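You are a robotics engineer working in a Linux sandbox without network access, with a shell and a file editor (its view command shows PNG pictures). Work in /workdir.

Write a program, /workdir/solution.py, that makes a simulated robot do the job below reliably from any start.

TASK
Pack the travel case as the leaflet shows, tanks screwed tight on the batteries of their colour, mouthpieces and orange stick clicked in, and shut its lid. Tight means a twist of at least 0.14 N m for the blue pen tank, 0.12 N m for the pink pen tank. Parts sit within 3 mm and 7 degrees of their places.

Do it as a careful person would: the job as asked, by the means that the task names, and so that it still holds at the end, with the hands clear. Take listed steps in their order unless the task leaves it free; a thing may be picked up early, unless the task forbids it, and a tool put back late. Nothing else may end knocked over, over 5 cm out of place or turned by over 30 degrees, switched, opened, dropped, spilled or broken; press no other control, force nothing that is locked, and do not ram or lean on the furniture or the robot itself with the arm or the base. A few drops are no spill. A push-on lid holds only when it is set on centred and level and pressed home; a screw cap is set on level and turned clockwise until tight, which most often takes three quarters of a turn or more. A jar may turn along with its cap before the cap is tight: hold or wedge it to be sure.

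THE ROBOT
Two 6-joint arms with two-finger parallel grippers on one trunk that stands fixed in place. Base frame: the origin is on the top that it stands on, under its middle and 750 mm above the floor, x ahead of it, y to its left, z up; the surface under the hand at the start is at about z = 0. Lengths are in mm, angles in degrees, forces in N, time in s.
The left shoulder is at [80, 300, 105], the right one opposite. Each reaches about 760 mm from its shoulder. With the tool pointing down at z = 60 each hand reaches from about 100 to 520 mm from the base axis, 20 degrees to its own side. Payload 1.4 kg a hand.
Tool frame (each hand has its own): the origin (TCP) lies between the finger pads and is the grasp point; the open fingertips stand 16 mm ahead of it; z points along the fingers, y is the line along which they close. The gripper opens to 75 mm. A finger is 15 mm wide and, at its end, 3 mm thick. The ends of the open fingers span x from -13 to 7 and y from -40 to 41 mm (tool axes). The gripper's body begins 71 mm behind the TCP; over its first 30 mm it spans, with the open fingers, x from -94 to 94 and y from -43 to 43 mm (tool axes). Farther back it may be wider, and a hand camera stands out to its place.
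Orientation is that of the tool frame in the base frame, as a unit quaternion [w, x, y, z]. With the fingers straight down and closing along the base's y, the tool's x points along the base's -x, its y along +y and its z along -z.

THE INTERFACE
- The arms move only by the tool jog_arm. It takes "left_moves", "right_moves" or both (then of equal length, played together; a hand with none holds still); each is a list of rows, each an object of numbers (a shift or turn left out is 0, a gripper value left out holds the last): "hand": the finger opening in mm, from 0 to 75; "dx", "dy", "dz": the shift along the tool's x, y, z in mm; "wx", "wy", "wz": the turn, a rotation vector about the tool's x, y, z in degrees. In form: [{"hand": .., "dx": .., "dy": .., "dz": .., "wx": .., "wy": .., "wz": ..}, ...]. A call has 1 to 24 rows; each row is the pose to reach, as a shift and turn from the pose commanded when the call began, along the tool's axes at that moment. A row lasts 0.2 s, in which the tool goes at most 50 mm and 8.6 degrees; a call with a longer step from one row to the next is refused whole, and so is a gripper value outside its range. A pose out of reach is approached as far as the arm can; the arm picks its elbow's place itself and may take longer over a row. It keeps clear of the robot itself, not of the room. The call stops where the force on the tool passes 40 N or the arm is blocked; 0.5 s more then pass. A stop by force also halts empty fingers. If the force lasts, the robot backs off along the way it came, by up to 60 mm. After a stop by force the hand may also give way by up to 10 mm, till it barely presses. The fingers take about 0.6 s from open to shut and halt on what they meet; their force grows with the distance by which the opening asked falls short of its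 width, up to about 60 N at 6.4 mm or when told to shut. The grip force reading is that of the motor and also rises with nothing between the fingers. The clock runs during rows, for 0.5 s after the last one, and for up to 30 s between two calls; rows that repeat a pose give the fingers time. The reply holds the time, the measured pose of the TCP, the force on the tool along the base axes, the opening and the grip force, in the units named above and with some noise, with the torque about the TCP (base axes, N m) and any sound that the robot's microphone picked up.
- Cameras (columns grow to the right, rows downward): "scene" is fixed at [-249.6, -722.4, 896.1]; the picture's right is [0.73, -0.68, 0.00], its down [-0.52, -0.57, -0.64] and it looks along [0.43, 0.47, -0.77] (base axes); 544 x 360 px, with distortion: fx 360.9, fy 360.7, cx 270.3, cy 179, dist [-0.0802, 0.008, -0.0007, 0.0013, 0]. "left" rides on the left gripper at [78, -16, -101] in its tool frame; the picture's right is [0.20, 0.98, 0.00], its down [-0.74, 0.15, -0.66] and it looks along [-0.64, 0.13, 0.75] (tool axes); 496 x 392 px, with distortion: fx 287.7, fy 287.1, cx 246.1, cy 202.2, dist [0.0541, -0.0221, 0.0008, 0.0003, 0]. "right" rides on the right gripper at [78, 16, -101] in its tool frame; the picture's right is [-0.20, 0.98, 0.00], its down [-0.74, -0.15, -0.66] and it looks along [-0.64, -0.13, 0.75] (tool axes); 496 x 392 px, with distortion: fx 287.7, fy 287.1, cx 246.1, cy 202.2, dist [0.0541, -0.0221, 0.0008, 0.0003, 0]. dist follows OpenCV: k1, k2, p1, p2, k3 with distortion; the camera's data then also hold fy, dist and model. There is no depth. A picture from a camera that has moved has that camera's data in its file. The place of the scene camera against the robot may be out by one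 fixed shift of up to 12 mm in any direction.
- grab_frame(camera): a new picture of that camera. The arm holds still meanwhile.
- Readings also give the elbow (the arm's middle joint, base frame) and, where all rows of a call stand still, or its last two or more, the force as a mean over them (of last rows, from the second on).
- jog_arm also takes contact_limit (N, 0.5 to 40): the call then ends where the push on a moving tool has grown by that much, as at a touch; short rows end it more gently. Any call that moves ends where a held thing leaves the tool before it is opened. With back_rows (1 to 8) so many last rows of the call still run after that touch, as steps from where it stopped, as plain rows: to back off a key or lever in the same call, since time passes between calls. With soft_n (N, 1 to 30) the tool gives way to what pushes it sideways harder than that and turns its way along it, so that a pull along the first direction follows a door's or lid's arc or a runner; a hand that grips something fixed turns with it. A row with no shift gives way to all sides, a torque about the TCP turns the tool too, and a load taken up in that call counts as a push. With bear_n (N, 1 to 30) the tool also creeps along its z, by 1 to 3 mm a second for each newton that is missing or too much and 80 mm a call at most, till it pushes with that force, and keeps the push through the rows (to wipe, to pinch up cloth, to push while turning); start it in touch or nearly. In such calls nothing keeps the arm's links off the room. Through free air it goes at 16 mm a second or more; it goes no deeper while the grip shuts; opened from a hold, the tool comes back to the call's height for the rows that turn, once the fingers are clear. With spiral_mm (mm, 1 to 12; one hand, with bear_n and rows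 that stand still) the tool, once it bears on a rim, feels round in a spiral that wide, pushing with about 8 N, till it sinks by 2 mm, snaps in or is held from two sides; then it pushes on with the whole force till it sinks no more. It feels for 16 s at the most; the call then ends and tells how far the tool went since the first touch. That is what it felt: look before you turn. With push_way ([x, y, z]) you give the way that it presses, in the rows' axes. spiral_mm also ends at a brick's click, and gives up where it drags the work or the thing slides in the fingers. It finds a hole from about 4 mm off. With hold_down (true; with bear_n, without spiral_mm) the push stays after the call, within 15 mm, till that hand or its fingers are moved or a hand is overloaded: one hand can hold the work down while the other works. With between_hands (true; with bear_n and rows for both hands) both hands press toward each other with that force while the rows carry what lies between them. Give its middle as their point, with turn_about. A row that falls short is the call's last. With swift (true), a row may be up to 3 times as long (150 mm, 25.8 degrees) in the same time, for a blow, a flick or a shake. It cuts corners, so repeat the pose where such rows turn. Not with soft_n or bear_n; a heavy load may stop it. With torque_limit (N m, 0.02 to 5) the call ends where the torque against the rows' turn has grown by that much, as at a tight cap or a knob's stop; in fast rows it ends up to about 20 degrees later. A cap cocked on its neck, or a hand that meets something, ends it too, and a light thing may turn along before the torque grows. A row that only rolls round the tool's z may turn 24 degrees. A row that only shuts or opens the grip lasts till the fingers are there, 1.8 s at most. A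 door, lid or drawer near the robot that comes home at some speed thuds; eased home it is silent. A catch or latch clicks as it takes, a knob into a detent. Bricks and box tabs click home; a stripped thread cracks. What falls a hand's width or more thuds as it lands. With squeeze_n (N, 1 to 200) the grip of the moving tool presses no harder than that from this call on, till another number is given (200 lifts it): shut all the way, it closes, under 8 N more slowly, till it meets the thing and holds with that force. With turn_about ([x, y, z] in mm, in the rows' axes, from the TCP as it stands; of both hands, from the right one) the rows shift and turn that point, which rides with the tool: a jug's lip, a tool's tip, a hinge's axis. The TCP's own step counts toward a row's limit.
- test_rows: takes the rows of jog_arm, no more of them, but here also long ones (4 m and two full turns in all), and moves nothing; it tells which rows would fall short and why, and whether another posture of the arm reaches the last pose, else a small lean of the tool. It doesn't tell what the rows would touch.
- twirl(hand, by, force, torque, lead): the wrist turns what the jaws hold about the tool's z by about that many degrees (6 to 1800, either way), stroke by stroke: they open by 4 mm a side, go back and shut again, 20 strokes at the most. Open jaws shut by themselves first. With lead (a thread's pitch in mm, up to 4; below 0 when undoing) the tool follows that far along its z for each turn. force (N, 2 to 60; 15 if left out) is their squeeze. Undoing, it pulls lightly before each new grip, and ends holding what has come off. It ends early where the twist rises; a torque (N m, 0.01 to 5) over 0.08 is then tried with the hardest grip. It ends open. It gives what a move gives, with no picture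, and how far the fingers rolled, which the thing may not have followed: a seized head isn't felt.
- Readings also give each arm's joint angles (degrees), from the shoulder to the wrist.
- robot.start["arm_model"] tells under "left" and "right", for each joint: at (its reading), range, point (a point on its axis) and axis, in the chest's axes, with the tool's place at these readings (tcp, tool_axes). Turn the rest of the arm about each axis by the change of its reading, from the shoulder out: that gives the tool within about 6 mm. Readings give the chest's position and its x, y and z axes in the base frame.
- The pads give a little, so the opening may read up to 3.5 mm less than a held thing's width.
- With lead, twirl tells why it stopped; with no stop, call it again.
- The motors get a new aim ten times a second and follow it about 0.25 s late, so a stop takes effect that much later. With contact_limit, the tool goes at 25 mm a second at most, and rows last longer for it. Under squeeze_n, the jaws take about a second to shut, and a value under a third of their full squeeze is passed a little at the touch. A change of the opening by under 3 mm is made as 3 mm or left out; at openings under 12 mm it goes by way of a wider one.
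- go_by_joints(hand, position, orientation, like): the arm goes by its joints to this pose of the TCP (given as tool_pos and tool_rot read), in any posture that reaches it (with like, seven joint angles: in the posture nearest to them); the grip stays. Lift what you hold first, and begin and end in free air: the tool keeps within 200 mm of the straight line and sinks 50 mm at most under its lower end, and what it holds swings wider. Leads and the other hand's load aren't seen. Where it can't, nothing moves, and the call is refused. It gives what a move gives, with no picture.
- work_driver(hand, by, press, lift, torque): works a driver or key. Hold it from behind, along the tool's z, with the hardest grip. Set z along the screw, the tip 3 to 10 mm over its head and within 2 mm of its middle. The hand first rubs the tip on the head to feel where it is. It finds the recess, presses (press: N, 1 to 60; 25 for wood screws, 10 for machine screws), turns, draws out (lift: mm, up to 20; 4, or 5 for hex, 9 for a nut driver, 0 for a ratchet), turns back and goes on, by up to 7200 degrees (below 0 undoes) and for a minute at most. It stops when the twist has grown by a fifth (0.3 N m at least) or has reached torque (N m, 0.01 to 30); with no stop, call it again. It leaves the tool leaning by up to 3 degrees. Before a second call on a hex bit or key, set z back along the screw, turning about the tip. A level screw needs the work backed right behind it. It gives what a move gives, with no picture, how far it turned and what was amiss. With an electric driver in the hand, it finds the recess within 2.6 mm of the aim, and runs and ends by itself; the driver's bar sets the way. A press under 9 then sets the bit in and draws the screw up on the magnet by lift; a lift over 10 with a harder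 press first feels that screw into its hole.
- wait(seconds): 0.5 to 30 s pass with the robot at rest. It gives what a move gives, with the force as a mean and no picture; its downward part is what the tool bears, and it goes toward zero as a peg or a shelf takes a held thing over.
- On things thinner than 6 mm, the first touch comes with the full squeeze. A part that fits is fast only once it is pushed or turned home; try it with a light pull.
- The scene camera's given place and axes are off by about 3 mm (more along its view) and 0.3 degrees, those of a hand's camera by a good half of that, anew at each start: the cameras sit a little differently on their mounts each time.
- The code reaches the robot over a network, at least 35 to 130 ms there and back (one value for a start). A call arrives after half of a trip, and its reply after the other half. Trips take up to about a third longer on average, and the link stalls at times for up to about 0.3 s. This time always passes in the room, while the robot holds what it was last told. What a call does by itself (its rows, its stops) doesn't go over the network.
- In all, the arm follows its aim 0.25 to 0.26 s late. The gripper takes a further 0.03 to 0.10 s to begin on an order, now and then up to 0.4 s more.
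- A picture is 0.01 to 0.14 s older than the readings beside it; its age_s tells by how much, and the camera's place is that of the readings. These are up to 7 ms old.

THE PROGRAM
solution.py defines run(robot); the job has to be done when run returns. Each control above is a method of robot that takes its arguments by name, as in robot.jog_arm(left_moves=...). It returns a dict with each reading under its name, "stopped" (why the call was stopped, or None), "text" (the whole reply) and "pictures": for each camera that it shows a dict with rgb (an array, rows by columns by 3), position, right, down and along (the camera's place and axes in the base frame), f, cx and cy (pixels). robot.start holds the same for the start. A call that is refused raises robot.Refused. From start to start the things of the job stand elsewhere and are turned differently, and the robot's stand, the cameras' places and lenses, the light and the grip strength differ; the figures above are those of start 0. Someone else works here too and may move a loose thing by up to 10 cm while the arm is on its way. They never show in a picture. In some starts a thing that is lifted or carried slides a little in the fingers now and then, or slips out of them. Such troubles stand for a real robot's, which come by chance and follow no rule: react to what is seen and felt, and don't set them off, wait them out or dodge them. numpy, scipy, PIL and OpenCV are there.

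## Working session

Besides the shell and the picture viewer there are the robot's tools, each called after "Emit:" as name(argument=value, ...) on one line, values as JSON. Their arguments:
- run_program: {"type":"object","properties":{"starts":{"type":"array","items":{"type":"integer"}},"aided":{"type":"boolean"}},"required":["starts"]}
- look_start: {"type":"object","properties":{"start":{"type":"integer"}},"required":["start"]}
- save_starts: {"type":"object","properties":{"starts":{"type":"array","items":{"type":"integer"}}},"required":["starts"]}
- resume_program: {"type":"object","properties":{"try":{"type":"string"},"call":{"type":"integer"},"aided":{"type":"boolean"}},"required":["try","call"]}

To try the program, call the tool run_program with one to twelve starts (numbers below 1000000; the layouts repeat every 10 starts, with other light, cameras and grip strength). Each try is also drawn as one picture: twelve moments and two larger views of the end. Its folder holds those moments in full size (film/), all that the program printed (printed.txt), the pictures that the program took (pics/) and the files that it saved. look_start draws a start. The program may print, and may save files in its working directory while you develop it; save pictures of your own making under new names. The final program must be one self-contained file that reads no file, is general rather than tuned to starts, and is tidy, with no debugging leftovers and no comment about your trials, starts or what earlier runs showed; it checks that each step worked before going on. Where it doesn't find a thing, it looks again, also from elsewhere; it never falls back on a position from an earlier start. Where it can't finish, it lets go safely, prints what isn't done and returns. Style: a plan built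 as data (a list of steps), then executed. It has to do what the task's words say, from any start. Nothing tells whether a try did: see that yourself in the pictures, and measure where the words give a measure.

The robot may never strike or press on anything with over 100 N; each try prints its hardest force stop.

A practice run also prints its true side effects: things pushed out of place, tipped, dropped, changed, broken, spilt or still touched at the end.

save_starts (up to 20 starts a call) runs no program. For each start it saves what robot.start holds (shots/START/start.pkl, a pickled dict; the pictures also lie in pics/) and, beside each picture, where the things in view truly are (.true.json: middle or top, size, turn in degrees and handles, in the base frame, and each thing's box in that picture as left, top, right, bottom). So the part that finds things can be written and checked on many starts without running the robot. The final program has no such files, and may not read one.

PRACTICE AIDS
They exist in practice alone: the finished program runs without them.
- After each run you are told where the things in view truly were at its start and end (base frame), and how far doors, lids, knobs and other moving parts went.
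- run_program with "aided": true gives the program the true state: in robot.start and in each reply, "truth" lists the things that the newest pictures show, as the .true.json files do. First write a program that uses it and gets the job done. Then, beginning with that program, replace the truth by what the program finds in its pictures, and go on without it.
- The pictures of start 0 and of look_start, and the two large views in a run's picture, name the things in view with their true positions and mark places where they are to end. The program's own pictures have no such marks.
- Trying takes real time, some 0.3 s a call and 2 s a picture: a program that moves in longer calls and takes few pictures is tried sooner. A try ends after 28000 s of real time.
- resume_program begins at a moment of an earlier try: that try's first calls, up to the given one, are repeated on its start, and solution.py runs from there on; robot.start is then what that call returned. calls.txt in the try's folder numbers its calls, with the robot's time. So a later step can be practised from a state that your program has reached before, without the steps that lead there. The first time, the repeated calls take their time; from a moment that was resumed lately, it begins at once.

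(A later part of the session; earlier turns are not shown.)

```bash
cd /workdir; cat src/d_things.py src/j_hands.py
```

```text
# ---------------------------------------------------------------- the things of the job

# The way each colour leans from grey, in the logarithms of red, green and blue.
HUE = {"blue": vec(-.17, -.06, .23), "pink": vec(.24, -.21, -.03), "orange": vec(.44, -.01, -.43),
       "green": vec(-.27, .27, 0), "yellow": vec(.3, .18, -.48), "brown": vec(.2, -.02, -.18),
       "red": vec(.54, -.28, -.26), "brass": vec(.24, .07, -.31), "lining": vec(-.37, -.05, .42)}
# How the colour changes from a part to what lies behind it.
AWAY = {"blue": vec(1, .8, .3), "pink": vec(.2, 1, .6), "orange": vec(-.1, .6, 1), "green": vec(1, .2, .6),
        "yellow": vec(-.2, 0, 1), "brown": vec(.6, .9, 1), "red": vec(0, 1, 1), "brass": vec(-.3, .1, 1)}

FOAM_TOP = 22.0
RINGS = {"brown": 54, "green": 18, "yellow": -18, "red": -54}
RING_X = 88
COIL_HOLES = [(x, 58) for x in (-88, -56, -24, 8)]
PEN_SLOTS = {"pink": -23, "blue": -55}
LID_OPEN, LID_DEPTH = 112.0, 34.0


def on_axis(colour, *heights):
    return [(z * Z, colour) for z in heights]


def battery(colour):
    away, fade = AWAY[colour], 0.2 - unit(HUE[colour])
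    return Round([(0, 3.2, 6.8, 6.8, ANY), (3.2, 61.8, 6.75, 6.75, away), (61.8, 70, 6.9, 6.9, ANY), (70, 74, 3, 3, AWAY["brass"])],
                 on_axis(colour, 28, 46), lines=[(3.2, 6.9, -fade), (55.6, 6.9, away), (58, 6.9, -away), (61.8, 6.9, fade)])


def tank(colour):
    away, fade = AWAY[colour], 0.2 - unit(HUE[colour])
    return Round([(0, 8, 6.9, 6.9, ANY), (8, 36.7, 6.55, 6.55, away), (36.7, 45, 6.9, 6.9, ANY)],
                 on_axis(colour, 22), lines=[(8, 6.9, -fade), (36.7, 6.9, fade), (45, 6.9, ANY)], bore=2.95)


def refill(colour):
    away = AWAY[colour]
    return Round([(0, 3.3, 9.5, 9.5, ANY), (3.3, 24.3, 9.5, 9.5, away), (24.3, 26, 9.5, 9.5, None), (26, 30.5, 9.5, 7.2, None),
                  (30.5, 40, 7.2, 7.2, away), (40, 46, 3.5, 3.5, None)],
                 on_axis(colour, 12, 38), lines=[(3.3, 9.5, -away), (24.3, 9.5, away), (30.5, 7.2, -away)])


MOUTHPIECE = Round([(0, 6, 2.6, 2.6, LIGHTER), (6, 13, 4.6, 4, LIGHTER), (13, 20, 4, 4.3, LIGHTER)], on_axis("black", 13))
COIL = Round([(0, 24.3, 5.35, 5.35, ANY), (24.3, 26, 5.35, 3, None)], on_axis("brass", 18),
             lines=[(15.5, 5.35, vec(-.1, .3, 1)), (18, 5.35, vec(-.5, -.7, -1))])
CAR_PLUG = Round([(0, 3, 2.5, 2.5, None), (3, 10, 6, 9.4, LIGHTER), (10, 37.6, 9.4, 9.4, LIGHTER), (37.6, 49.4, 10.3, 10.3, ANY)],
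                 on_axis("black", 12, 30), lines=[(37.6, 10.3, LIGHTER)])
WALL_PLUG = Block([(7.5, 3, 0, 16, 0, None), (14.6, 10.6, 16, 46, 2, ANY)], [], slot=(6.1, 2.4))
STICK = Block([(6, 2.3, 0, 8, 0, ANY), (8.6, 4.6, 8, 38, 1, AWAY["orange"])], on_axis("orange", 16, 30))


class Holder:
    ground = (0, 0), (100, 75)

    def __init__(self, top, sockets):
        self.top, self.spots = top, []
        self.solids = [box((-100, 100), (-75, 75), (0, top))]
        self.rim = np.vstack([rim_edges(oblong(0, 0, 100, 75), top, ANY, 3.5)]
                             + [round_edge((x, y, top), r, LIGHTER, round(3 * r)) for x, y, r in sockets])

    def outline(self, eye):
        return self.rim


class Case:
    ground = (0, 45), (112.5, 125)

    def __init__(self):
        self.top = FOAM_TOP
        self.solids = [box((-112.5, 112.5), (-80, 80), (0, FOAM_TOP))]
        self.marks = np.vstack(
            [round_edge((RING_X, y, FOAM_TOP), 13.5, AWAY[c] - 0.3, 32) for c, y in RINGS.items()]
            + [round_edge((43, y, FOAM_TOP), 5, AWAY[c] - 0.3, 14) for c, y in PEN_SLOTS.items()]
            + [round_edge((x, y, FOAM_TOP), 6.05, LIGHTER, 20) for x, y in COIL_HOLES]
            + [rim_edges(oblong(0, 0, 109.3, 76.9), FOAM_TOP, -LIGHTER, 4.5)])
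        plug = [(-101, 9), (-84.6, 9), (-84.6, 15.5), (-53.3, 15.5), (-53.3, 9.75), (-21.4, 9.75)]
        pens = [(-68, -73), (-42, -73)]
        for y in sorted(PEN_SLOTS.values()):
            side = [(-42, 7.53), (16.5, 7.53), (16.5, 5.3), (30.7, 5.3)]
            pens += [(x, y - w) for x, w in side] + [(x, y + w) for x, w in side[::-1]]
        pens += [(-42, -5), (-68, -5)]
        for y in sorted(PEN_SLOTS.values())[::-1]:
            pens += [(-68, y + 7.53), (-101, y + 7.53), (-101, y - 7.53), (-68, y - 7.53)]
        pockets = oblong(25, 18, 26, 11), [(x, 18 - w) for x, w in plug] + [(x, 18 + w) for x, w in plug[::-1]], pens
        self.rims = np.vstack([rim_edges(p, FOAM_TOP, LIGHTER) for p in pockets])
        self.spots = ([(vec(RING_X, y + side, FOAM_TOP), c) for c, y in RINGS.items() for side in (-11.5, 11.5)]
                      + [(vec(x, y, FOAM_TOP), "foam") for x in (-95, -40, 25, 62) for y in (-70, -39, 0, 41, 68)]
                      + [(vec(x, y, 12), "black") for x in (-113, 113) for y in (-60, 0, 60)]
                      + [(vec(x, y, 12), "black") for x in (-80, 0, 80) for y in (-81, 84)]
                      + [(vec(x, y, 0), "white") for x in (-135, 135) for y in (-95, -30)])

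    def outline(self, eye):
        sight = eye - self.rims[:, :3]
        facing = np.sum(sight * self.rims[:, 6:9], 1) < -0.15 * np.linalg.norm(sight, axis=1)
        return np.vstack([self.marks, self.rims[facing]])


class Lid:
    """In its own frame the hinge is the x axis, and the shut lid lies toward -y."""
    solids = [box((-112.5, 112.5), (-160, 0), (0, LID_DEPTH))]
    spots = [(vec(x, y, LID_DEPTH - 4), "lining") for x in (-75, 0, 75) for y in (-40, -125)]

    @staticmethod
    def hinged(angle):
        return shift(0, 80, FOAM_TOP) @ spin(X, -angle)

    @staticmethod
    def outline(eye):
        return NO_EDGES


class Thing:
    """A shape, and where it is: on the table (no parent), on another thing, or in a hand (the hand's name).

    Its seat is where it belongs on its parent; local is where it was last seen there.
    """

    def __init__(self, name, shape, parent=None, local=None):
        self.name, self.shape, self.parent, self.local = name, shape, parent, local
        self.seat, self.untouched = local, True

    def put(self, parent, local):
        self.parent, self.local, self.seat, self.untouched = parent, local, local, False


def catalogue():
    columns, case = (-69, -23, 23, 69), Thing("case", Case())
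    stand = Thing("pen parts holder", Holder(20, [(x, y, r) for x in (-70, -20) for y, r in ((45, 7.6), (-2, 7.6), (-50, 3.6))]))
    tray = Thing("refill holder", Holder(14, [(x, y, r) for x in columns for y, r in ((48, 10.1), (-1, 6.1))]))
    things = [case, stand, tray, Thing("lid", Lid, case, Lid.hinged(LID_OPEN)),
              Thing("blue battery", battery("blue"), stand, shift(-70, 45, 4)),
              Thing("pink battery", battery("pink"), stand, shift(-20, 45, 4)),
              Thing("pink tank", tank("pink"), stand, shift(-70, -2, 8)),
              Thing("blue tank", tank("blue"), stand, shift(-20, -2, 8)),
              Thing("blue mouthpiece", MOUTHPIECE, stand, shift(-70, -50, 14)),
              Thing("pink mouthpiece", MOUTHPIECE, stand, shift(-20, -50, 14)),
              Thing("wall plug", WALL_PLUG, stand, shift(55, 35, 4)),
              Thing("stick", STICK, stand, shift(55, -40, 10)),
              Thing("car plug", CAR_PLUG, tray, shift(-25.1, -50, 21) @ spin(Y, 90))]
    for i, (x, colour) in enumerate(zip(columns, ("green", "yellow", "brown", "red"))):
        things += [Thing(f"{colour} refill", refill(colour), tray, shift(x, 48, 4)),
                   Thing(f"coil {i + 1}", COIL, tray, shift(x, -1, 5))]
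    return {thing.name: thing for thing in things}


# ---------------------------------------------------------------- taking and setting parts

FINGERTIP = 16.3
ALL_ROUND = range(0, 360, 10)


def rings(*sizes):
    """The middle of a plane and, for each (radius, count), a ring of points round it."""
    return [(0.0, 0.0)] + [(r * math.cos(a), r * math.sin(a)) for r, count in sizes for a in np.arange(count) * 2 * np.pi / count]


def from_above(height, yaws=ALL_ROUND, lean=0.0):
    """Tool poses in a standing part's frame, with the fingertips down to that height on it."""
    return [shift(z=height) @ spin(Z, yaw) @ spin(Y, 180 - lean) @ shift(z=-FINGERTIP) for yaw in yaws]


def from_the_side(station, past, yaws=ALL_ROUND, way=1, lean=0.0):
    """Tool poses in a part's frame, across its axis and with the fingertips so far past it; x runs that way along it."""
    return [shift(z=station) @ spin(Z, yaw) @ spin(Y, -90 * way) @ shift(z=past) @ spin(Y, -lean) @ shift(z=-FINGERTIP) for yaw in yaws]


def raised(T, mm):
    return shift(z=mm) @ T


def between_pads(local, shape):
    """A part's pose in the tool's frame, once the pads have squared it up between them."""
    axis = local[:3, 2]
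    if isinstance(shape, Round):
        face = unit(Y - axis[1] * axis)
    else:
        face = max((sign * local[:3, k] for k in (0, 1) for sign in (-1, 1)), key=lambda v: v[1])
    pivot = local[:3, 3] + axis * ((10 * Z - local[:3, 3]) @ axis)
    return frame(pivot * vec(1, 0, 1), turn(np.degrees(np.cross(face, Y)))) @ frame(-pivot) @ local


class Hands(Cell):
    def body_of(self, thing):
        while isinstance(thing.parent, Thing):
            thing = thing.parent
        return thing

    def root_of(self, thing):
        """The part that a thing is fitted to and that stands by itself, or the thing."""
        while isinstance(thing.parent, Thing) and thing.parent.parent is not None:
            thing = thing.parent
        return thing

    def see(self, arm, body):
        view = arm.look()
        if not self.sight(view, body):
            raise Trouble(f"the {body.name} isn't where it was")
        return view

    def see_part(self, view, part):
        """Note how a part stands or lies in its place."""
        part = self.root_of(part)
        if part.seat[2, 2] < 0.5:
            play, leans = (0.2, 0.4, 1.5, 1, 0.3, 0.5), rings()
        elif part.shape.length > 60:
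            play, leans = (0.4, 0.4, 0.1, 2, 2, 0.5), rings((2, 6), (4, 10))
        else:
            play, leans = (0.4, 0.4, 0.1, 0.8, 0.8, 0.5), rings()
        fit = self.world.fit_part(view, part, part.seat, part.seat @ shift(z=8), play, [(0, 0, 0, a, b, 0) for a, b in leans])
        trace("part", part.name, fit.share, fit.count, fit.miss)
        if fit.share > 0.55 and fit.count > 10:
            part.local, part.untouched = fit.local, False
        return fit

    def see_load(self, view, part):
        """Note how a part sits between the fingers."""
        fit = self.world.fit_part(view, part, part.seat, shift(z=10), (0.6, 0.25, 0.6, 0.7, 2, 1), [(0, 0, 0, 0, a, 0) for a in (0, -2, 2)])
        trace("load", part.name, fit.share, fit.count, fit.miss, fit.local[:3, 3], fit.local[:3, 2] * 57.3)
        if fit.share > 0.55 and fit.count > 10:
            part.local = fit.local
        return fit

    def attach(self, part, arm):
        part.put(arm.hand, between_pads(inv(arm.pose) @ self.world.pose(part), part.shape))

    def take(self, arm, part, grips, width, force, lift, later=lambda grip: []):
        world, body = self.world, self.body_of(part)
        self.park(self.arms[OTHER[arm.hand]])
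        opening, here = width + 18, world.pose(part)
        ways = [(0.02 * abs(arm.roll(here @ G)) - hover, [here @ G, raised(here @ G, max(hover, lift))] + later(G))
                for G in grips for hover in (28, 18)]
        poses = arm.best(ways, opening, [thing for thing, _ in world.family(part)], checked=2)
        if poses is None:
            raise Trouble(f"no room to take the {part.name}")
        grip = inv(here) @ poses[0]
        arm.travel(poses[1], opening)
        self.see_part(self.see(arm, body), part)
        arm.slide(world.pose(part) @ grip, 8)
        self.see_part(self.see(arm, body), part)
        arm.settle(world.pose(part) @ grip, across=0.6)
        got = arm.grip(0, force)
        world.belief.doubt(body, 0.3, 0.2)
        self.see(arm, body)
        self.attach(part, arm)
        trace("grip", part.name, got, part.local[:3, 3], part.local[:3, 2] * 57.3)
        world.belief.doubt(body, 0.3, 0.2)
        arm.slide(raised(arm.pose, lift), 5)
        self.see_load(arm.look(), part)

    def insert(self, arm, part, base, entry, depth, yaws=ALL_ROUND, spare_turn=0, hover=12, click=0):
        """Bring a held part's lower end into a hole whose mouth is at entry on base, and so deep.

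        A part that has to click is pushed with up to that many newtons.
        """
        world, body, heard = self.world, self.body_of(base), len(self.world.sounds)

        def goal(gap, yaw, aside=(0, 0)):
            return world.pose(base) @ entry @ shift(*aside, gap) @ spin(Z, yaw) @ inv(part.local)

        def sunk():
            p = (inv(world.pose(base) @ entry) @ world.pose(part))[:3, 3]
            trace("sunk", p, world.force[arm.hand])
            return -p[2]

        def look():
            view = self.see(arm, body)
            if base is not body:
                self.see_part(view, base)
            return view

        def clicks(T):
            for _ in range(click // 2 + 2):
                if "snap" in world.sounds[heard:] or world.force[arm.hand][2] > click or arm.bear(T, 2.5)["stopped"]:
                    break
                sunk()
            arm.ease()
            return "snap" in world.sounds[heard:]

        ways = [(0.02 * abs(arm.roll(goal(0, yaw - spare_turn / 2))),
                 [goal(hover, yaw)] + [goal(-depth, yaw - turned) for turned in range(0, spare_turn + 1, 30)]) for yaw in yaws]
        poses = arm.best(ways, arm.opening + 8, [] if base is body else [base], loaded=False)
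        if poses is None:
            raise Trouble(f"no room to set the {part.name}")
        yaw = yaw_of(inv(world.pose(base) @ entry) @ poses[0] @ part.local)
        arm.travel(goal(hover, yaw))
        self.see_load(look(), part)
        for attempt, aside in enumerate(rings() + rings((0.9, 5), (1.8, 9))):
            arm.slide(goal(3, yaw, aside), 6)
            if attempt < 2 or attempt % 3 == 0 or click:
                look()
            trace("ready", arm.settle(goal(2.5, yaw, aside), part.local[:3, 3], across=0.45))
            arm.slide(goal(-2 if click else -min(depth, 4) - 1.5, yaw, aside), 2, free=False)
            if clicks(goal(0, yaw, aside)) if click else sunk() > min(depth / 2, 2):
                break
        else:
            raise Trouble(f"the {part.name} doesn't go in")
        if depth > 4 and not click:
            arm.slide(raised(arm.pose, sunk() - depth - 1), 3, free=False)
        sunk()

    def let_go(self, arm, part, parent, local, wider=10, rise=25):
        arm.ease()
        arm.grip(arm.opening + wider)
        part.put(parent, local)
        arm.slide(raised(arm.pose, rise), 8)

    def lean_for(self, arm, seat, station, past, turns):
        """How a hand has to lean along a part to lay it on its seat in the case."""
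        ways = []
        for lean in (0, 8, 16, 24, -10):
            poses = [seat @ G for G in from_the_side(station, past, turns, lean=lean)]
            T = self.world.pose(self.things["case"]) @ min(poses, key=lambda T: T[2, 2])
            ways.append((abs(lean - 4) / 8, [raised(T, 45), raised(T, 20), T]))
        poses = arm.best(ways, 30, loaded=False, checked=2)
        if poses is None:
            raise Trouble(f"the {arm.hand} hand can't reach into the case")
        return round(-math.degrees(math.asin((self.world.pose(self.things["case"]) @ seat)[:3, 2] @ poses[0][:3, 2])))

    def lay(self, arm, part, seat, turns, above):
        """Lower a part that is held level to so far above its seat in the case, turned about itself to suit the hand."""
        world, case = self.world, self.things["case"]
        about = min(turns, key=lambda a: (seat @ spin(Z, a) @ inv(part.local))[2, 2])

        def goal(gap):
            return raised(world.pose(case) @ seat @ spin(Z, about) @ inv(part.local), gap)

        def where():
            here = inv(world.pose(case)) @ world.pose(part)
            trace("at", here[:3, 3] - seat[:3, 3], here[:3, 2] * 57.3, world.force[arm.hand], apply(inv(world.pose(case)) @ arm.pose, FINGERTIP * Z))

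        clear = FOAM_TOP + part.shape.thickness / 2 - seat[2, 3]
        arm.travel(goal(clear + 22))
        self.see_load(self.see(arm, case), part)
        arm.slide(goal(clear + 3), 6)
        self.see_load(self.see(arm, case), part)
        trace("ready", arm.settle(goal(clear + 1.5), across=0.4))
        where()
        for gap in above:
            arm.slide(goal(gap), 2, free=False)
            self.see(arm, case)
            where()
        self.let_go(arm, part, case, seat @ spin(Z, about), 8)
        fit = world.fit_part(self.see(arm, case), part, part.seat, part.seat @ shift(z=30), (2,) * 6)
        trace("lies", fit.share, fit.count, fit.local[:3, 3], fit.local[:3, 2] * 57.3)

    def meeting(self, giver, taker, part, grips, rolls, spare):
        """Where to hold a part out, at one of the wrist's rolls and with room to roll on, and which grip suits the taker."""
        world, s = self.world, SIDE[giver.hand]
        clear = {arm: world.clearance(arm.hand, 50, partner=False) for arm in (giver, taker)}
        ranked = []
        for x, y, z, pitch, roll in itertools.product((260, 300, 340), (-40, 0, 40), (250, 290, 330), (45, 60), rolls):
            T = pointing((x, s * y, z), -50 * s, pitch, roll) @ shift(z=-60)
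            giving = [giver.joints(T @ spin(Z, more)) for more in spare]
            if min(map(joint_room, giving)) < 5:
                continue
            poses = [T @ part.local @ G for G in grips]
            k = int(np.argmax([joint_room(inverse(taker.hand, pose)) for pose in poses]))
            taking = [taker.joints(poses[k] @ shift(z=-back)) for back in (0, 45)]
            room = min(map(joint_room, giving + taking))
            if room > 5:
                gap = min(clear[giver](np.array(giving)).min(), clear[taker](np.array(taking)).min())
                held = world.balls(giver.hand, np.array(giving), 26, loaded=False)
                between = min(apart(*world.balls(taker.hand, q, 50), *held).min() for q in taking)
                ranked.append((min(room, 15) + min(gap, 40) + 2 * min(between, 25), gap, between, T, grips[k]))
        _, gap, between, T, grip = max(ranked, key=lambda entry: entry[0], default=(0, 0, 0, None, None))
        trace("meet", gap, between, len(ranked))
        if gap < 20 or between < 6:
            raise Trouble("no room for the hands to meet")
        return T, grip

    def meet(self, giver, taker, part, grips, rolls, spare=(0,)):
        """Hold a part out and close the other hand on it."""
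        world = self.world
        self.park(taker)
        T, grip = self.meeting(giver, taker, part, grips, rolls, spare)
        giver.travel(T)
        self.see_load(giver.look(), part)
        taker.travel(world.pose(part) @ grip @ shift(z=-45), 50)
        for back in (45, 22, 0):
            taker.settle(world.pose(part) @ grip @ shift(z=-back), across=2, along=2)
            fit = world.fit_offered(taker.look(), part)
            trace("offered", fit.share, fit.count, fit.miss)
            if fit.share < 0.4:
                raise Trouble(f"the {part.name} isn't seen in the other hand")
            fit.take()
        taker.settle(world.pose(part) @ grip, across=0.7, along=0.7)
        got = taker.grip(0)
        self.attach(part, taker)
        trace("taken", got, part.local[:3, 3], part.local[:3, 2] * 57.3, world.force[taker.hand])

    def withdraw(self, arm, opening, mm):
        arm.grip(opening)
        arm.slide(arm.pose @ shift(z=-mm))
        self.park(arm)
```

```bash
cd /workdir; cat src/k_job.py exp/e10.py; cat src/x_bot.py; cat mk.sh tr.sh rs.sh
```

```text
# ---------------------------------------------------------------- the steps of the job

TANK_ON_BATTERY, MOUTHPIECE_ON_TANK, STICK_ON_PLUG = 70.0, 39.0, 38.0
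TIGHT = 0.17


def lying(x, y, z):
    return shift(x, y, z) @ spin(Y, 90)


class Packer(Hands):
    def look_round(self):
        self.survey()
        self.case, self.stand = self.things["case"], self.things["pen parts holder"]
        self.fitter = self.nearest(self.world.pose(self.stand)[:3, 3])
        self.packer = self.arms[OTHER[self.fitter.hand]]

    def screw_tank(self, colour):
        world, arm, tank, battery = self.world, self.fitter, self.things[f"{colour} tank"], self.things[f"{colour} battery"]
        socket = shift(*battery.seat[:2, 3], self.stand.shape.top)
        self.take(arm, tank, from_above(21), 13.8, 40, 20)
        self.insert(arm, tank, battery, shift(z=74), 2.7, spare_turn=180)
        seat = world.pose(battery) @ shift(z=68)
        yaw = yaw_of(inv(seat) @ world.pose(tank))
        arm.follow([seat @ spin(Z, yaw - a) @ inv(tank.local) for a in np.linspace(7.5, 180, 24)], free=False)
        arm.ease()
        self.see(arm, self.stand)
        trace("turned", (inv(world.pose(battery)) @ world.pose(tank))[:3, 3])
        battery.put(arm.hand, tank.local @ shift(z=-TANK_ON_BATTERY - 1.3))
        tank.put(battery, shift(z=TANK_ON_BATTERY + 1.3))
        arm.slide(raised(arm.pose, 20), 5)
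        self.see_load(arm.look(), battery)
        self.meet(arm, self.packer, battery, from_the_side(45, 6.5), (0,), (-100, -50, 0, 50, 100))
        self.tighten(arm, battery)
        tank.put(battery, shift(z=TANK_ON_BATTERY))
        self.attach(battery, arm)
        self.withdraw(self.packer, 40, 45)
        self.see_load(arm.look(), battery)
        self.insert(arm, battery, self.stand, socket, 16)
        self.let_go(arm, battery, self.stand, socket @ shift(z=-16), rise=28)

    def tighten(self, arm, battery):
        """Turn the tank stroke by stroke, while the other hand holds its battery, till the fingers slide at a good twist."""
        world = self.world
        pen = world.pose(battery)
        hold = inv(pen) @ arm.pose
        middle = pen @ shift(z=hold[2, 3]) @ spin(Z, yaw_of(hold)) @ spin(X, 180)
        for stroke in range(10):
            arm.grip(26)
            arm.follow([middle @ spin(Z, a) for a in np.linspace(100 if stroke else 0, -100, 27)[1:]])
            arm.grip(0, 40 if stroke < 7 else 60)
            twists = []
            for end in (-60, -20, 20, 60, 100):
                arm.follow([middle @ spin(Z, end - a) for a in (33, 26, 19, 12, 6, 0, 0, 0)], free=False)
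                twists.append((world.torque[arm.hand] - world.torque[OTHER[arm.hand]]) @ pen[:3, 2] / 2)
            trace("stroke", twists, world.force[arm.hand], arm.opening)
            if np.mean(twists[1:]) > TIGHT:
                return
        raise Trouble("the tank doesn't come tight")

    def click_mouthpiece(self, colour):
        arm, part, tank = self.fitter, self.things[f"{colour} mouthpiece"], self.things[f"{colour} tank"]
        self.take(arm, part, from_above(10.5, lean=15), 8.4, 50, 15)
        self.insert(arm, part, tank, shift(z=45), 6, hover=10, click=18)
        self.let_go(arm, part, tank, shift(z=MOUTHPIECE_ON_TANK), rise=14)

    def pack_pen(self, colour):
        battery = self.things[f"{colour} battery"]
        self.take(self.fitter, battery, from_above(TANK_ON_BATTERY + 21), 13.8, 40, 20)
        lean = self.lean_for(self.packer, lying(-99.75, PEN_SLOTS[colour], 15), 49, 5, ALL_ROUND)
        trace("lean", lean)
        self.meet(self.fitter, self.packer, battery, from_the_side(49 - lean / 6, 5, lean=lean), (-60, 0, 60))
        self.withdraw(self.fitter, 32, 50)
        self.see_load(self.packer.look(), battery)
        self.lay(self.packer, battery, lying(-99.75, PEN_SLOTS[colour], 15), range(0, 360, 2), (6, 3, 1, -1, -3))

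    def pack_car_plug(self):
        world, part, seat = self.world, self.things["car plug"], lying(0.3, 18, 15)
        grips = from_the_side(24, 2.5, (0,), -1) + from_the_side(24, 2.5, (180,), 1)
        grips = [G for G in grips + from_the_side(24, 2.5, (180,), -1) + from_the_side(24, 2.5, (0,), 1) if (part.local @ G)[2, 2] < 0]
        self.take(self.packer, part, grips, 18.8, 30, 25, lambda G: [world.pose(self.case) @ raised(seat, 10) @ G])
        self.lay(self.packer, part, seat, range(0, 360, 2), (14, 12, 10))

    def click_stick(self):
        arm, stick, plug = self.fitter, self.things["stick"], self.things["wall plug"]
        self.take(arm, stick, from_above(22, (0, 180)), 9.2, 50, 20, lambda G: [self.world.pose(plug) @ shift(z=50) @ G])
        self.insert(arm, stick, plug, shift(z=46), 8, (0,), click=28)
        plug.put(arm.hand, stick.local @ shift(z=-STICK_ON_PLUG))
        stick.put(plug, shift(z=STICK_ON_PLUG))
        arm.slide(raised(arm.pose, 25), 5)
        self.see_load(arm.look(), plug)

    def pack_wall_plug(self):
        plug = self.things["wall plug"]
        seat = lying(-100, 18, 15) @ spin(Z, 90)
        lean = self.lean_for(self.packer, seat, 31, -2, (90, 270))
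        trace("lean", lean)
        self.meet(self.fitter, self.packer, plug, from_the_side(31, -2, (90, 270), lean=lean), range(-90, 91, 15))
        self.withdraw(self.fitter, 30, 40)
        self.see_load(self.packer.look(), plug)
        self.lay(self.packer, plug, seat, (0, 180), (12, 9, 7, 5.5))

    def pack_upright(self, name, grips, width, hole, depth):
        arm, part = self.packer, self.things[name]
        self.take(arm, part, grips, width, 30, 22)
        self.insert(arm, part, self.case, shift(*hole, FOAM_TOP), depth)
        self.let_go(arm, part, self.case, shift(*hole, FOAM_TOP - depth))

RESUME=None
def experiment(robot):
    c=Packer(robot); robot.world=w=c.world; T=c.things
    if RESUME: load_state(c,RESUME[0])
    c.look_round()
    steps=[(c.screw_tank,'blue'),(c.screw_tank,'pink'),(c.click_mouthpiece,'blue'),(c.click_mouthpiece,'pink'),(c.pack_pen,'pink'),(c.pack_pen,'blue'),(c.pack_car_plug,),(c.click_stick,),(c.pack_wall_plug,)]
    steps+=[(c.pack_upright,f'coil {k+1}',from_above(15),10.7,COIL_HOLES[k],11) for k in range(4)]
    steps+=[(c.pack_upright,f'{k} refill',from_above(31),14.4,(RING_X,y),16) for k,y in RINGS.items()]
    for k,(f,*a) in enumerate(steps):
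        if RESUME and k<RESUME[1]: continue
        trace('=====',k,f.__name__,a[:1]); save_state(c,k); f(*a)
    c.park(c.packer)

import pickle, time
np.set_printoptions(precision=2,suppress=True,linewidth=170)
def rdpose(r,h):
    q=r[h+'_tool_rot']; return frame(r[h+'_tool_pos'],Rotation.from_quat([q[1],q[2],q[3],q[0]]).as_matrix())
def rdq(r,h): return np.delete(np.array(r[h+'_joint angles']),2)
TRACE=[]; REC=[None]
def _fmt(a):
    if isinstance(a,(float,np.floating)): return '%.2f'%a
    if isinstance(a,(tuple,list,np.ndarray)): return '['+' '.join(_fmt(b) for b in a)+']'
    return str(a)
def trace(*a):
    TRACE.append('%d '%(len(REC[0].log) if REC[0] else 0)+' '.join(_fmt(b) for b in a))
def snapshot(w):
    return dict(x=w.belief.x.copy(),P=w.belief.P.astype(np.float32),q=dict(w.q),opening=dict(w.opening),
                things={n:(getattr(t.parent,'name',t.parent),None if t.local is None else t.local.copy(),t.seat,t.untouched) for n,t in w.things.items()})
class Rec:
    def __init__(s,robot): s.r=robot; s.start=robot.start; s.log=[]; s.world=None; s.Refused=getattr(robot,'Refused',ValueError); REC[0]=s
    def __getattr__(s,name):
        def f(**k):
            r=getattr(s.r,name)(**k)
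            s.log.append([name,k,r,snapshot(s.world) if name=='grab_frame' and s.world else None])
            odd=[(a,v) for a,v in r.items() if not a.startswith(('left_','right_','left j','right j','chest','clock','text','pictures','truth','taken','stop'+'s so','stopped in')) and v]
            if odd: trace('   !',name,odd)
            return r
        return f
    def save(s):
        pickle.dump((s.start,s.log),open('log.pkl','wb')); open('trace.txt','w').write('\n'.join(TRACE)+'\n')
def run(robot):
    rec=Rec(robot)
    try: experiment(rec)
    except Exception:
        import traceback; trace(traceback.format_exc()); print(' | '.join(l.strip() for l in TRACE[-1].split('\n') if l.strip().startswith('File')).replace('File "solution.py", ','')[-200:],TRACE[-1].strip().split('\n')[-1])
    finally: rec.save()

def save_state(c,tag):
    w=c.world; S=snapshot(w); S['P']=w.belief.P.copy(); S['aims']={h:(a.aim,a.aim_doubt) for h,a in c.arms.items()}
    pickle.dump(S,open(f'state_{tag}.pkl','wb'))
def load_state(c,path):
    S=pickle.load(open(path,'rb')); w=c.world; w.belief.x,w.belief.P=S['x'],S['P'].astype(float)
    for n,(p,l,seat,u) in S['things'].items(): t=w.things[n]; t.parent,t.local,t.seat,t.untouched=w.things.get(p,p),l,seat,u
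    for h,a in c.arms.items():
        if 'aims' in S: a.aim,a.aim_doubt=S['aims'][h]
    c.survey=lambda:None
#!/bin/bash
# mk.sh [exp file]: build xl.py (for analysis) and solution.py (experiment)
cat src/[a-w]_*.py src/x_bot.py > xl.py
[ -n "$1" ] && cat xl.py $1 > solution.py
true
#!/bin/bash
# tr.sh run [start] : filtered trace
cat runs/$(printf %03d $1)_start${2:-*}/trace.txt | grep -v "sight\|guess\|fingers\|^ \|^Trace" | cut -c1-200
#!/bin/bash
# rs.sh exp state_file step : build solution.py that resumes
./mk.sh $1; sed -i "s#^RESUME=None#RESUME=('$(realpath $2)',$3)#" solution.py; grep -c "^RESUME=(" solution.py
```

```bash
cd /workdir; cat src/g_world.py src/h_arm.py
```

```text
# ---------------------------------------------------------------- the world as the program knows it

LINK_BALLS = [(1, [(0, 0, z) for z in range(0, 265, 44)], 42),
              (2, [(0, 0, 0), (-40, 0, 30)] + [(-60, 0, z) for z in range(65, 246, 45)], 38),
              (3, [(-15, 0, 35)], 36), (4, [(0, 0, 0), (-30, 0, 0), (-55, 0, 0), (0, 0, 40), (0, 0, 70)], 33),
              (6, [(x, y, -80) for x in (-70, -44, -18) for y in (-28, 0, 28)], 19)]
POLE = Solid([(x + r * a, r * b, z) for x, z, r in ((0, 0, 50), (0, 60, 45), (-260, 700, 45)) for a in (-1, 1) for b in (-1, 1)])


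def hand_balls(hand, opening):
    """Balls (x, y, z, radius) that fill the fingers and the camera, in the tool's frame."""
    balls = [(85, -17 * SIDE[hand], -111, 20)] + [(x, -0.2 * x * SIDE[hand], -112, 12) for x in (5, 30, 55)]
    for z, back, radius in ((14.3, -5.8, 2), (9, -10, 2.3), (2, -16, 3), (-7, -23, 3.8), (-19, -33, 6), (-36, -45, 9.5), (-56, -66, 14)):
        for x in np.linspace(6 - radius, back, 2 + int(-back // 18)):
            balls += [(x, s * (opening / 2 + radius), z, radius) for s in (-1, 1)]
    return np.array(balls, float)


def filling(shape):
    """Balls that fill a part."""
    if isinstance(shape, Round):
        return np.array([(0, 0, z, max(r0, r1)) for z0, z1, r0, r1, _ in shape.sections
                         for z in np.linspace(z0, z1, 2 + int((z1 - z0) / 9))])
    return np.array([(x, 0, z, y) for hx, y, z0, z1, _, _ in shape.boxes for x in (y - hx, hx - y)
                     for z in np.linspace(z0, z1, 4)])


def apart(a, ra, b, rb):
    """The least distance between two sets of balls, for each row of their centres."""
    return (np.linalg.norm(a[:, :, None] - b[:, None], axis=3) - ra[:, None] - rb).min((1, 2))


class View:
    """A hand camera's picture, and the arm's joints and opening at that time."""

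    def __init__(self, hand, pic, q, opening):
        self.hand, self.pic, self.q, self.opening = hand, pic, q, opening


class World:
    def __init__(self, start):
        self.things = catalogue()
        self.bodies = [thing for thing in self.things.values() if thing.parent is None]
        self.belief = Belief(self.bodies)
        self.q, self.read, self.opening, self.force, self.torque, self.sounds = {}, {}, {}, {}, {}, []
        self.note(start)

    def note(self, reply):
        for hand in SIDE:
            w, x, y, z = reply[f"{hand}_tool_rot"]
            self.read[hand] = frame(reply[f"{hand}_tool_pos"], Rotation.from_quat([x, y, z, w]).as_matrix())
            q = inverse(hand, self.read[hand])
            if hand in self.q and np.abs(q - self.q[hand]).max() > 0.3:
                self.belief.stir(hand, q - self.q[hand])
            self.q[hand], self.opening[hand] = q, reply[f"{hand}_gripper_width"]
            self.force[hand], self.torque[hand] = vec(*reply[f"{hand}_force"]), vec(*reply[f"{hand}_wrist_torque"])
        if reply.get("heard"):
            self.sounds.append(str(reply["heard"]))

    def pose(self, thing):
        if isinstance(thing, str):
            return self.belief.tool(thing, self.q[thing])
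        return self.belief.body(thing) if thing.parent is None else self.pose(thing.parent) @ thing.local

    def family(self, thing):
        """A thing or a hand's load, with all that rides on it, as (thing, pose in the first one's frame)."""
        found = [] if isinstance(thing, str) else [(thing, np.eye(4))]
        for child in self.things.values():
            if child.parent == thing:
                found += [(rider, child.local @ T) for rider, T in self.family(child)]
        return found

    def solids(self, parents, without=()):
        return [solid.at(self.pose(parent) @ T) for parent in parents for thing, T in self.family(parent)
                if thing not in without for solid in thing.shape.solids]

    def balls(self, hand, q, opening, loaded=True):
        """Centres, for each row of joint readings, and radii of balls that fill an arm and its load."""
        L = self.belief.links(hand, np.atleast_2d(q))
        ends = [hand_balls(hand, opening)]
        for thing, T in self.family(hand) if loaded else []:
            ends.append(filling(thing.shape))
            ends[-1][:, :3] = apply(T, ends[-1][:, :3])
        ends = np.vstack(ends)
        centres = [apply(L[k], pts) for k, pts, _ in LINK_BALLS] + [apply(L[6], ends[:, :3])]
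        return np.concatenate(centres, 1), np.concatenate([[r] * len(pts) for _, pts, r in LINK_BALLS] + [ends[:, 3]])

    def robot_mask(self, pic, camera):
        """Where the arms stand in the scene camera's picture."""
        mask = np.zeros((pic.height, pic.width), np.float32)
        for hand in SIDE:
            centres, radii = self.balls(hand, self.q[hand], self.opening[hand])
            for p, r in zip(apply(inv(camera), centres[0]), radii):
                if p[2] > 50:
                    cv2.circle(mask, np.rint(pic.pixels(p)).astype(int).tolist(), int((r + 6) * pic.f[0] / p[2]), 1, -1)
        return mask

    def spots(self, body):
        return [(apply(T, p), colour) for thing, T in self.family(body) for p, colour in thing.shape.spots]

    # ------------------------------------------------------------ seeing

    def camera(self, view, x=None):
        return self.belief.tool(view.hand, view.q, x) @ self.belief.mount(view.hand, x)

    def hand_solids(self, view):
        return [solid.at(inv(self.belief.mount(view.hand))) for solid in finger_solids(view.opening) + [RAIL]]

    def hand_mask(self, view):
        mask = np.zeros((view.pic.height, view.pic.width), np.float32)
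        load = [solid.at(inv(self.camera(view))) for solid in self.solids([view.hand])]
        for solid in self.hand_solids(view) + load:
            cv2.fillConvexPoly(mask, cv2.convexHull(np.rint(view.pic.pixels(solid.corners)).astype(np.int32)), 1)
        return cv2.dilate(mask, np.ones((13, 13), np.uint8))

    def outline(self, view, members):
        """A function that gives the edges of a group of things that the camera can see, for a pose of the group."""
        things = [thing for thing, _ in members]
        fingers = self.hand_solids(view)
        mate = OTHER[view.hand]
        others = self.solids(self.bodies + list(SIDE), things) + [solid.at(self.pose(mate)) for solid in finger_solids(self.opening[mate])]
        others = [solid.at(inv(self.camera(view))) for solid in others]
        own = [[solid.at(T) for solid in thing.shape.solids] for thing, T in members]

        def visible(pose):
            eye, found = inv(pose)[:3, 3], []
            for i, (thing, T) in enumerate(members):
                E = moved(T, thing.shape.outline(apply(inv(T), eye)))
                E = E[view.pic.frames(apply(pose, E[:, :3]))]
                found.append(unhidden(E, eye, sum(own[:i] + own[i + 1:], []), 0.8))
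            E = unhidden(moved(pose, np.vstack(found)), np.zeros(3), others, 0.8)
            for solid in fingers:
                E = E[~solid.hides(1.6 * E[:, :3], np.zeros(3), 2.0)]
            return moved(inv(pose), E)
        return visible

    def fit_fingers(self, view):
        """Learn where the camera sits on the hand from the outline of the empty fingers."""
        def model(x):
            return inv(self.belief.mount(view.hand, x))
        start, _, S = self.belief.expect(model, [view.hand])
        E = finger_edges(view.opening, MOUNT[view.hand][:3, 3])
        E = E[view.pic.frames(apply(start, E[:, :3]))]
        fit = fit_pose(view.pic, lambda _: E, start, np.linalg.inv(S), reaches=(12, 9, 6, 4, 3, 2, 2))
        if fit.share > 0.6:
            self.belief.learn(model, [view.hand], fit)
        return fit

    def fit_body(self, view, body, guesses=(), around=0.0):
        """Fit a body, with all that stands on it: from where it is believed to be, around there, and from guesses (x, y, yaw)."""
        def model(x):
            return inv(self.camera(view, x)) @ self.belief.body(body, x)
        prior, _, S = self.belief.expect(model, [view.hand, body])
        visible = self.outline(view, [(thing, T) for thing, T in self.family(body) if thing.untouched])
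        starts = [inv(self.camera(view)) @ shift(x, y) @ spin(Z, yaw) for x, y, yaw in guesses]
        around = min(max(around, 3 * math.sqrt(S[0, 0] + S[1, 1])), 35)
        if around > 5 and len(visible(prior)) > 10:
            starts += sweep(view.pic, self.hand_mask(view), visible(prior), prior, around, min(around / 5, 5))
        fits = [fit_pose(view.pic, visible, prior, np.linalg.inv(S), prior, (5, 4, 3, 2, 2))]
        fits += [fit_pose(view.pic, visible, start, np.linalg.inv(S), prior, (8, 8, 6, 5, 4, 3, 2, 2)) for start in starts]
        fit = max(fits, key=lambda f: f.share * f.count)
        miss = twist_of(inv(prior) @ fit.pose)
        fit.surprise = math.sqrt(miss @ np.linalg.solve(S, miss))
        fit.take = lambda: self.belief.learn(model, [view.hand, body], fit)
        return fit

    def fit_offered(self, view, part):
        """Fit what the other hand holds, and so learn how the two hands stand to each other."""
        def model(x):
            return inv(self.camera(view, x)) @ self.belief.tool(part.parent, self.q[part.parent], x) @ part.local
        floor = np.diag(np.square([0.8, 0.8, 0.8, 0.7, 0.7, 0.7]))
        prior, _, S = self.belief.expect(model, list(SIDE), floor)
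        visible = self.outline(view, self.family(part))
        plane = frame(apply(prior, 40 * Z))
        starts = sweep(view.pic, self.hand_mask(view), moved(inv(plane) @ prior, visible(prior)), plane, 22, 2.5)
        fits = [fit_pose(view.pic, visible, start, np.linalg.inv(S), prior, (6, 6, 5, 4, 3, 2, 2))
                for start in [prior] + [start @ inv(plane) @ prior for start in starts]]
        fit = max(fits, key=lambda f: f.share * f.count)
        fit.miss = twist_of(inv(prior) @ fit.pose)
        fit.take = lambda: self.belief.learn(model, list(SIDE), fit, floor)
        return fit

    def fit_part(self, view, part, local, pivot, play, tries=((0,) * 6,), reaches=(6, 4, 3, 3, 2.5)):
        """Fit a part that sits at local on its parent, with some play (mm, degrees) in the frame pivot, from each try at it."""
        seat = inv(self.camera(view)) @ self.pose(part.parent) @ pivot
        visible = self.outline(view, [(thing, inv(pivot) @ local @ T) for thing, T in self.family(part)])
        fits = [fit_pose(view.pic, visible, seat @ twist(v), loose(*play), seat, reaches) for v in tries]
        for fit in fits:
            fit.miss = twist_of(inv(seat) @ fit.pose)
            fit.local = pivot @ twist(fit.miss) @ inv(pivot) @ local
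        return max(fits, key=lambda f: f.share * f.count - np.sum(np.square(f.miss / play)))

    # ------------------------------------------------------------ keeping clear

    def floor(self, pts):
        """Away from the things of the job the table's load is unknown, so the arms stay the higher the farther out."""
        away = np.full(pts.shape[:-1], np.inf)
        for body in self.bodies:
            local = apply(inv(self.pose(body)), pts)[..., :2] - body.shape.ground[0]
            away = np.minimum(away, np.linalg.norm(np.maximum(np.abs(local) - body.shape.ground[1], 0), axis=-1))
        return np.clip(1.5 * (away - 70), 0, 235)

    def clearance(self, hand, opening, without=(), loaded=True, partner=True):
        """A function that gives, for rows of joint readings, the arm's least distance to anything."""
        solids = self.solids(self.bodies, without) + [POLE]
        planes = np.vstack([solid.planes for solid in solids]).astype(np.float32)
        cuts = np.cumsum([0] + [len(solid.planes) for solid in solids[:-1]])
        other = OTHER[hand]
        mate, mate_radii = self.balls(other, self.q[other], self.opening[other])
        upper, outer = len(LINK_BALLS[0][1]), sum(len(pts) for _, pts, _ in LINK_BALLS[:3])
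        foot = apply(shift(60, 300 * SIDE[hand]), [(0, y, z) for y, z in ((-65, -35), (65, -35), (0, 10), (0, 55))])

        def least(q):
            centres, radii = self.balls(hand, q, opening, loaded)
            free, r = centres[:, upper:].astype(np.float32), radii[upper:]
            gaps = np.maximum.reduceat(free @ planes[:, :3].T + planes[:, 3], cuts, axis=2).min(2)
            gaps = (np.minimum(gaps, free[..., 2] - self.floor(free)) - r).min(1)
            trunk = np.concatenate([centres[:, :upper], np.broadcast_to(foot, (len(centres), 4, 3))], 1)
            gaps = np.minimum(gaps, apart(centres[:, outer:], radii[outer:], trunk, np.r_[radii[:upper], [48] * 4]))
            return np.minimum(gaps, apart(centres, radii, mate, mate_radii) - 4) if partner else gaps
        return least


def route(start, goal, clearance, margin):
    """Corner points of a free way between two sets of joint readings, or None."""
    ends = np.array([start, goal])
    allowed = clearance(ends) - 1.5

    def free(a, b):
        way = np.linspace(a, b, 2 + int(np.abs((b - a) * JOINT_REACH).sum() / 16))
        gone = np.linalg.norm((way[:, None] - ends) * JOINT_REACH, axis=2)
        need = np.minimum(margin, (allowed + 0.12 * gone).min(1))
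        return all((clearance(way[k::4]) >= need[k::4]).all() for k in range(min(4, len(way))))

    def length(path):
        return np.linalg.norm(np.diff(path, axis=0) * JOINT_REACH, axis=1).sum()

    def branch(tree, k):
        return [] if k is None else branch(tree, tree[k][1]) + [tree[k][0]]

    if free(start, goal):
        return [start, goal]
    rng, trees, paths = np.random.default_rng(0), [[(start, None)], [(goal, None)]], []
    for attempt in range(1200):
        spread = 6 + min(attempt / 6, 45)
        q = start + (goal - start) * rng.uniform() if attempt % 3 else ends[rng.integers(2)]
        q = np.clip(q + rng.normal(size=6) * spread * vec(0.6, 1, 1, 1, 0.5, 1), JOINT_LOW + 4, JOINT_HIGH - 4)
        if clearance(q)[0] < margin / 2:
            continue
        joined = []
        for tree in trees:
            k = int(np.argmin([length([node, q]) for node, _ in tree]))
            if free(tree[k][0], q):
                tree.append((q, k))
                joined.append(branch(tree, len(tree) - 1))
        if len(joined) == 2:
            paths.append(joined[0] + joined[1][-2::-1])
        if len(paths) >= 3:
            break
    for path in paths:
        k = 1
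        while k < len(path) - 1:
            if free(path[k - 1], path[k + 1]):
                del path[k]
            else:
                k += 1
    return min(paths, key=length, default=None)


# ---------------------------------------------------------------- moving an arm

class Trouble(Exception):
    """A step didn't go as it should."""


DEAD_BAND = vec(0.16, 0.32, 0.17, 0.26, 0.30, 0.18)


def lead(step):
    """By how much the joints have to be told more than a step, to overcome their friction."""
    more = 0 * step
    for _ in range(8):
        more = DEAD_BAND * np.tanh((step + more) / 0.5)
    return more


class Arm:
    """One arm. Poses given to it are true poses of its tool in the base frame.

    The robot takes rows from its commanded pose, which it doesn't tell; aim is the estimate of that pose.
    """

    def __init__(self, robot, world, hand):
        self.robot, self.world, self.hand = robot, world, hand
        self.forget_aim()

    @property
    def pose(self):
        return self.world.pose(self.hand)

    @property
    def q(self):
        return self.world.q[self.hand]

    @property
    def opening(self):
        return self.world.opening[self.hand]

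    def joints(self, T):
        return self.world.belief.joints(self.hand, T)

    def reachable(self, T):
        q = self.joints(T)
        if joint_room(q) < 0:
            raise Trouble(f"the {self.hand} hand can't reach {np.round(T[:3, 3])}")
        return q

    def forget_aim(self):
        self.aim, self.aim_doubt = self.world.read[self.hand], 6.0

    def learn_aim(self, expected, travelled):
        """After a free move, put part of what the arm missed its mark by down to the estimate of the aim."""
        doubt = self.aim_doubt + 0.05 + (travelled / 200) ** 2 * (1 + self.aim_doubt)
        gain = doubt / (doubt + 1)
        self.aim = self.aim @ twist(gain * twist_of(inv(forward(self.hand, expected)) @ self.world.read[self.hand]))
        self.aim_doubt = gain

    def call(self, control, **arguments):
        reply = getattr(self.robot, control)(**arguments)
        self.world.note(reply)
        return reply

    def play(self, aims, opening=None, **options):
        """Send commanded poses as rows; gives the last reply."""
        for k in range(0, len(aims), 24):
            rows = [dict(zip(("dx", "dy", "dz", "wx", "wy", "wz"), twist_of(inv(self.aim) @ T).round(4).tolist()))
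                    for T in aims[k:k + 24]]
            if opening is not None:
                rows = [dict(row, hand=float(opening)) for row in rows]
            reply = self.call("jog_arm", **{f"{self.hand}_moves": rows}, **options)
            self.aim = aims[k:k + 24][-1]
            if reply["stopped"] or any("reach" in key for key in reply):
                self.forget_aim()
                break
        return reply

    def follow(self, poses, free=True, **options):
        """Go through poses, one a row; free says that nothing is expected to hold the arm back."""
        start, path = self.pose[:3, 3], np.array([self.reachable(T) for T in poses])
        aims = list(forward(self.hand, path + lead(path - np.vstack([[self.q] * 4, path])[:len(path)])))
        gap = twist_of(inv(self.aim) @ aims[0])
        more = int(max(np.linalg.norm(gap[:3]) / 45, np.linalg.norm(gap[3:]) / 8))
        reply = self.play([blend(self.aim, aims[0], (k + 1) / (more + 1)) for k in range(more)] + aims, **options)
        if free and not reply["stopped"]:
            self.learn_aim(path[-1], np.linalg.norm(self.pose[:3, 3] - start))
        return reply

    def slide(self, T, step=12.0, **options):
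        """Go straight to T."""
        here = self.pose
        way = twist_of(inv(here) @ T)
        count = max(1, math.ceil(np.linalg.norm(way[:3]) / step), math.ceil(np.linalg.norm(way[3:]) / 5))
        return self.follow([blend(here, T, (k + 1) / count) for k in range(count)], **options)

    def travel(self, T, opening=None):
        """Go to T by a way that is clear of everything."""
        self.travel_joints(self.reachable(T), opening)

    def travel_joints(self, goal, opening=None, margin=18.0):
        clearance = self.world.clearance(self.hand, max(self.opening, opening or 0))
        path = route(self.q, goal, clearance, margin) if clearance(goal)[0] > -6 else None
        if path is None:
            trace("no way", self.q, goal, clearance(np.linspace(self.q, goal, 12)))
            raise Trouble(f"no free way for the {self.hand} hand")
        aims, start = [], self.pose[:3, 3]
        corners = [inverse(self.hand, self.aim)] + path[1:-1] + [goal + lead(goal - path[-2])]
        for a, b in zip(corners, corners[1:]):
            way = forward(self.hand, np.linspace(a, b, 41))
            steps = np.array([twist_of(inv(A) @ B) for A, B in zip(way, way[1:])])
            rows = 40 * max(np.linalg.norm(steps[:, :3], axis=1).max() / 38, np.linalg.norm(steps[:, 3:], axis=1).max() / 7.5)
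            share = np.r_[0.4, np.ones(math.ceil(rows)), 0.5, 0.2].cumsum()
            aims += list(forward(self.hand, a + np.outer(share / share[-1], b - a)))
        reply = self.play(aims, opening)
        if reply["stopped"] or np.linalg.norm((self.world.read[self.hand] - aims[-1])[:3, 3]) > 15:
            self.forget_aim()
            raise Trouble(f"the {self.hand} hand was held up on its way: {reply['stopped']}")
        self.learn_aim(goal, np.linalg.norm(self.pose[:3, 3] - start))

    def settle(self, T, tip=(0, 0, 0), across=0.5, along=1.0, tries=5):
        """Go on till a point of the tool is where it is at T; gives what is left, across the tool and along it."""
        for attempt in range(tries + 1):
            miss = apply(T, tip) - apply(self.pose, tip)
            lean = np.linalg.norm(twist_of(inv(self.pose) @ T)[3:])
            left = np.linalg.norm(miss @ T[:3, :2]), miss @ T[:3, 2]
            if attempt == tries or (left[0] < across and abs(left[1]) < along and lean < 1.0):
                return left
            self.slide(T if lean > 0.6 else frame(miss) @ self.pose, 6)

    def bear(self, T, more):
        """Bear down harder by so many mm of command, and steer the tool back over T and to its attitude."""
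        miss = (T - self.pose)[:3, 3] * vec(0.7, 0.7, 0) - more * Z
        lean = turn(0.7 * turn_of(T[:3, :3] @ self.pose[:3, :3].T))
        return self.play([frame(self.aim[:3, 3] + miss, lean @ self.aim[:3, :3])])

    def ease(self):
        """Stop pushing on whatever the tool bears on."""
        for _ in range(2):
            self.slide(self.pose, free=False)

    def grip(self, opening, force=200.0):
        """Set the fingers; gives the opening that they come to."""
        self.play([self.aim], opening, squeeze_n=force)
        for _ in range(4):
            before = self.opening
            self.play([self.aim])
            if abs(self.opening - before) < 0.3:
                break
        return self.opening

    def look(self):
        pic = Picture(self.robot.grab_frame(camera=self.hand)["pictures"][self.hand])
        return View(self.hand, pic, self.q, self.opening)

    def best(self, ways, opening, without=(), loaded=True, least=1.5, partner=False, checked=None):
        """Of (cost, poses) pairs, the poses that are all in reach and clear, with the most room for the least cost."""
        clearance, ranked = self.world.clearance(self.hand, opening, without, loaded, partner), []
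        for cost, poses in ways:
            joints = [self.joints(T) for T in poses]
            room = min(joint_room(q) for q in joints)
            if room > 2:
                gaps = clearance(np.array(joints[:checked]))
                if gaps.min() > least:
                    ranked.append((np.minimum(gaps, 20).mean() + min(gaps.min(), 8) + 0.5 * min(room, 15) - cost, poses))
        return max(ranked, key=lambda entry: entry[0])[1] if ranked else None

    def roll(self, T):
        """About how far the wrist is rolled with the tool pointing down at T."""
        return wrap(yaw_of(T) - self.heading(T[:3, 3]) - 180)

    def heading(self, p):
        return math.degrees(math.atan2(p[1] - 300 * SIDE[self.hand], p[0] - 60))

    def distance(self, p):
        return math.hypot(p[0] - 60, p[1] - 300 * SIDE[self.hand])
```

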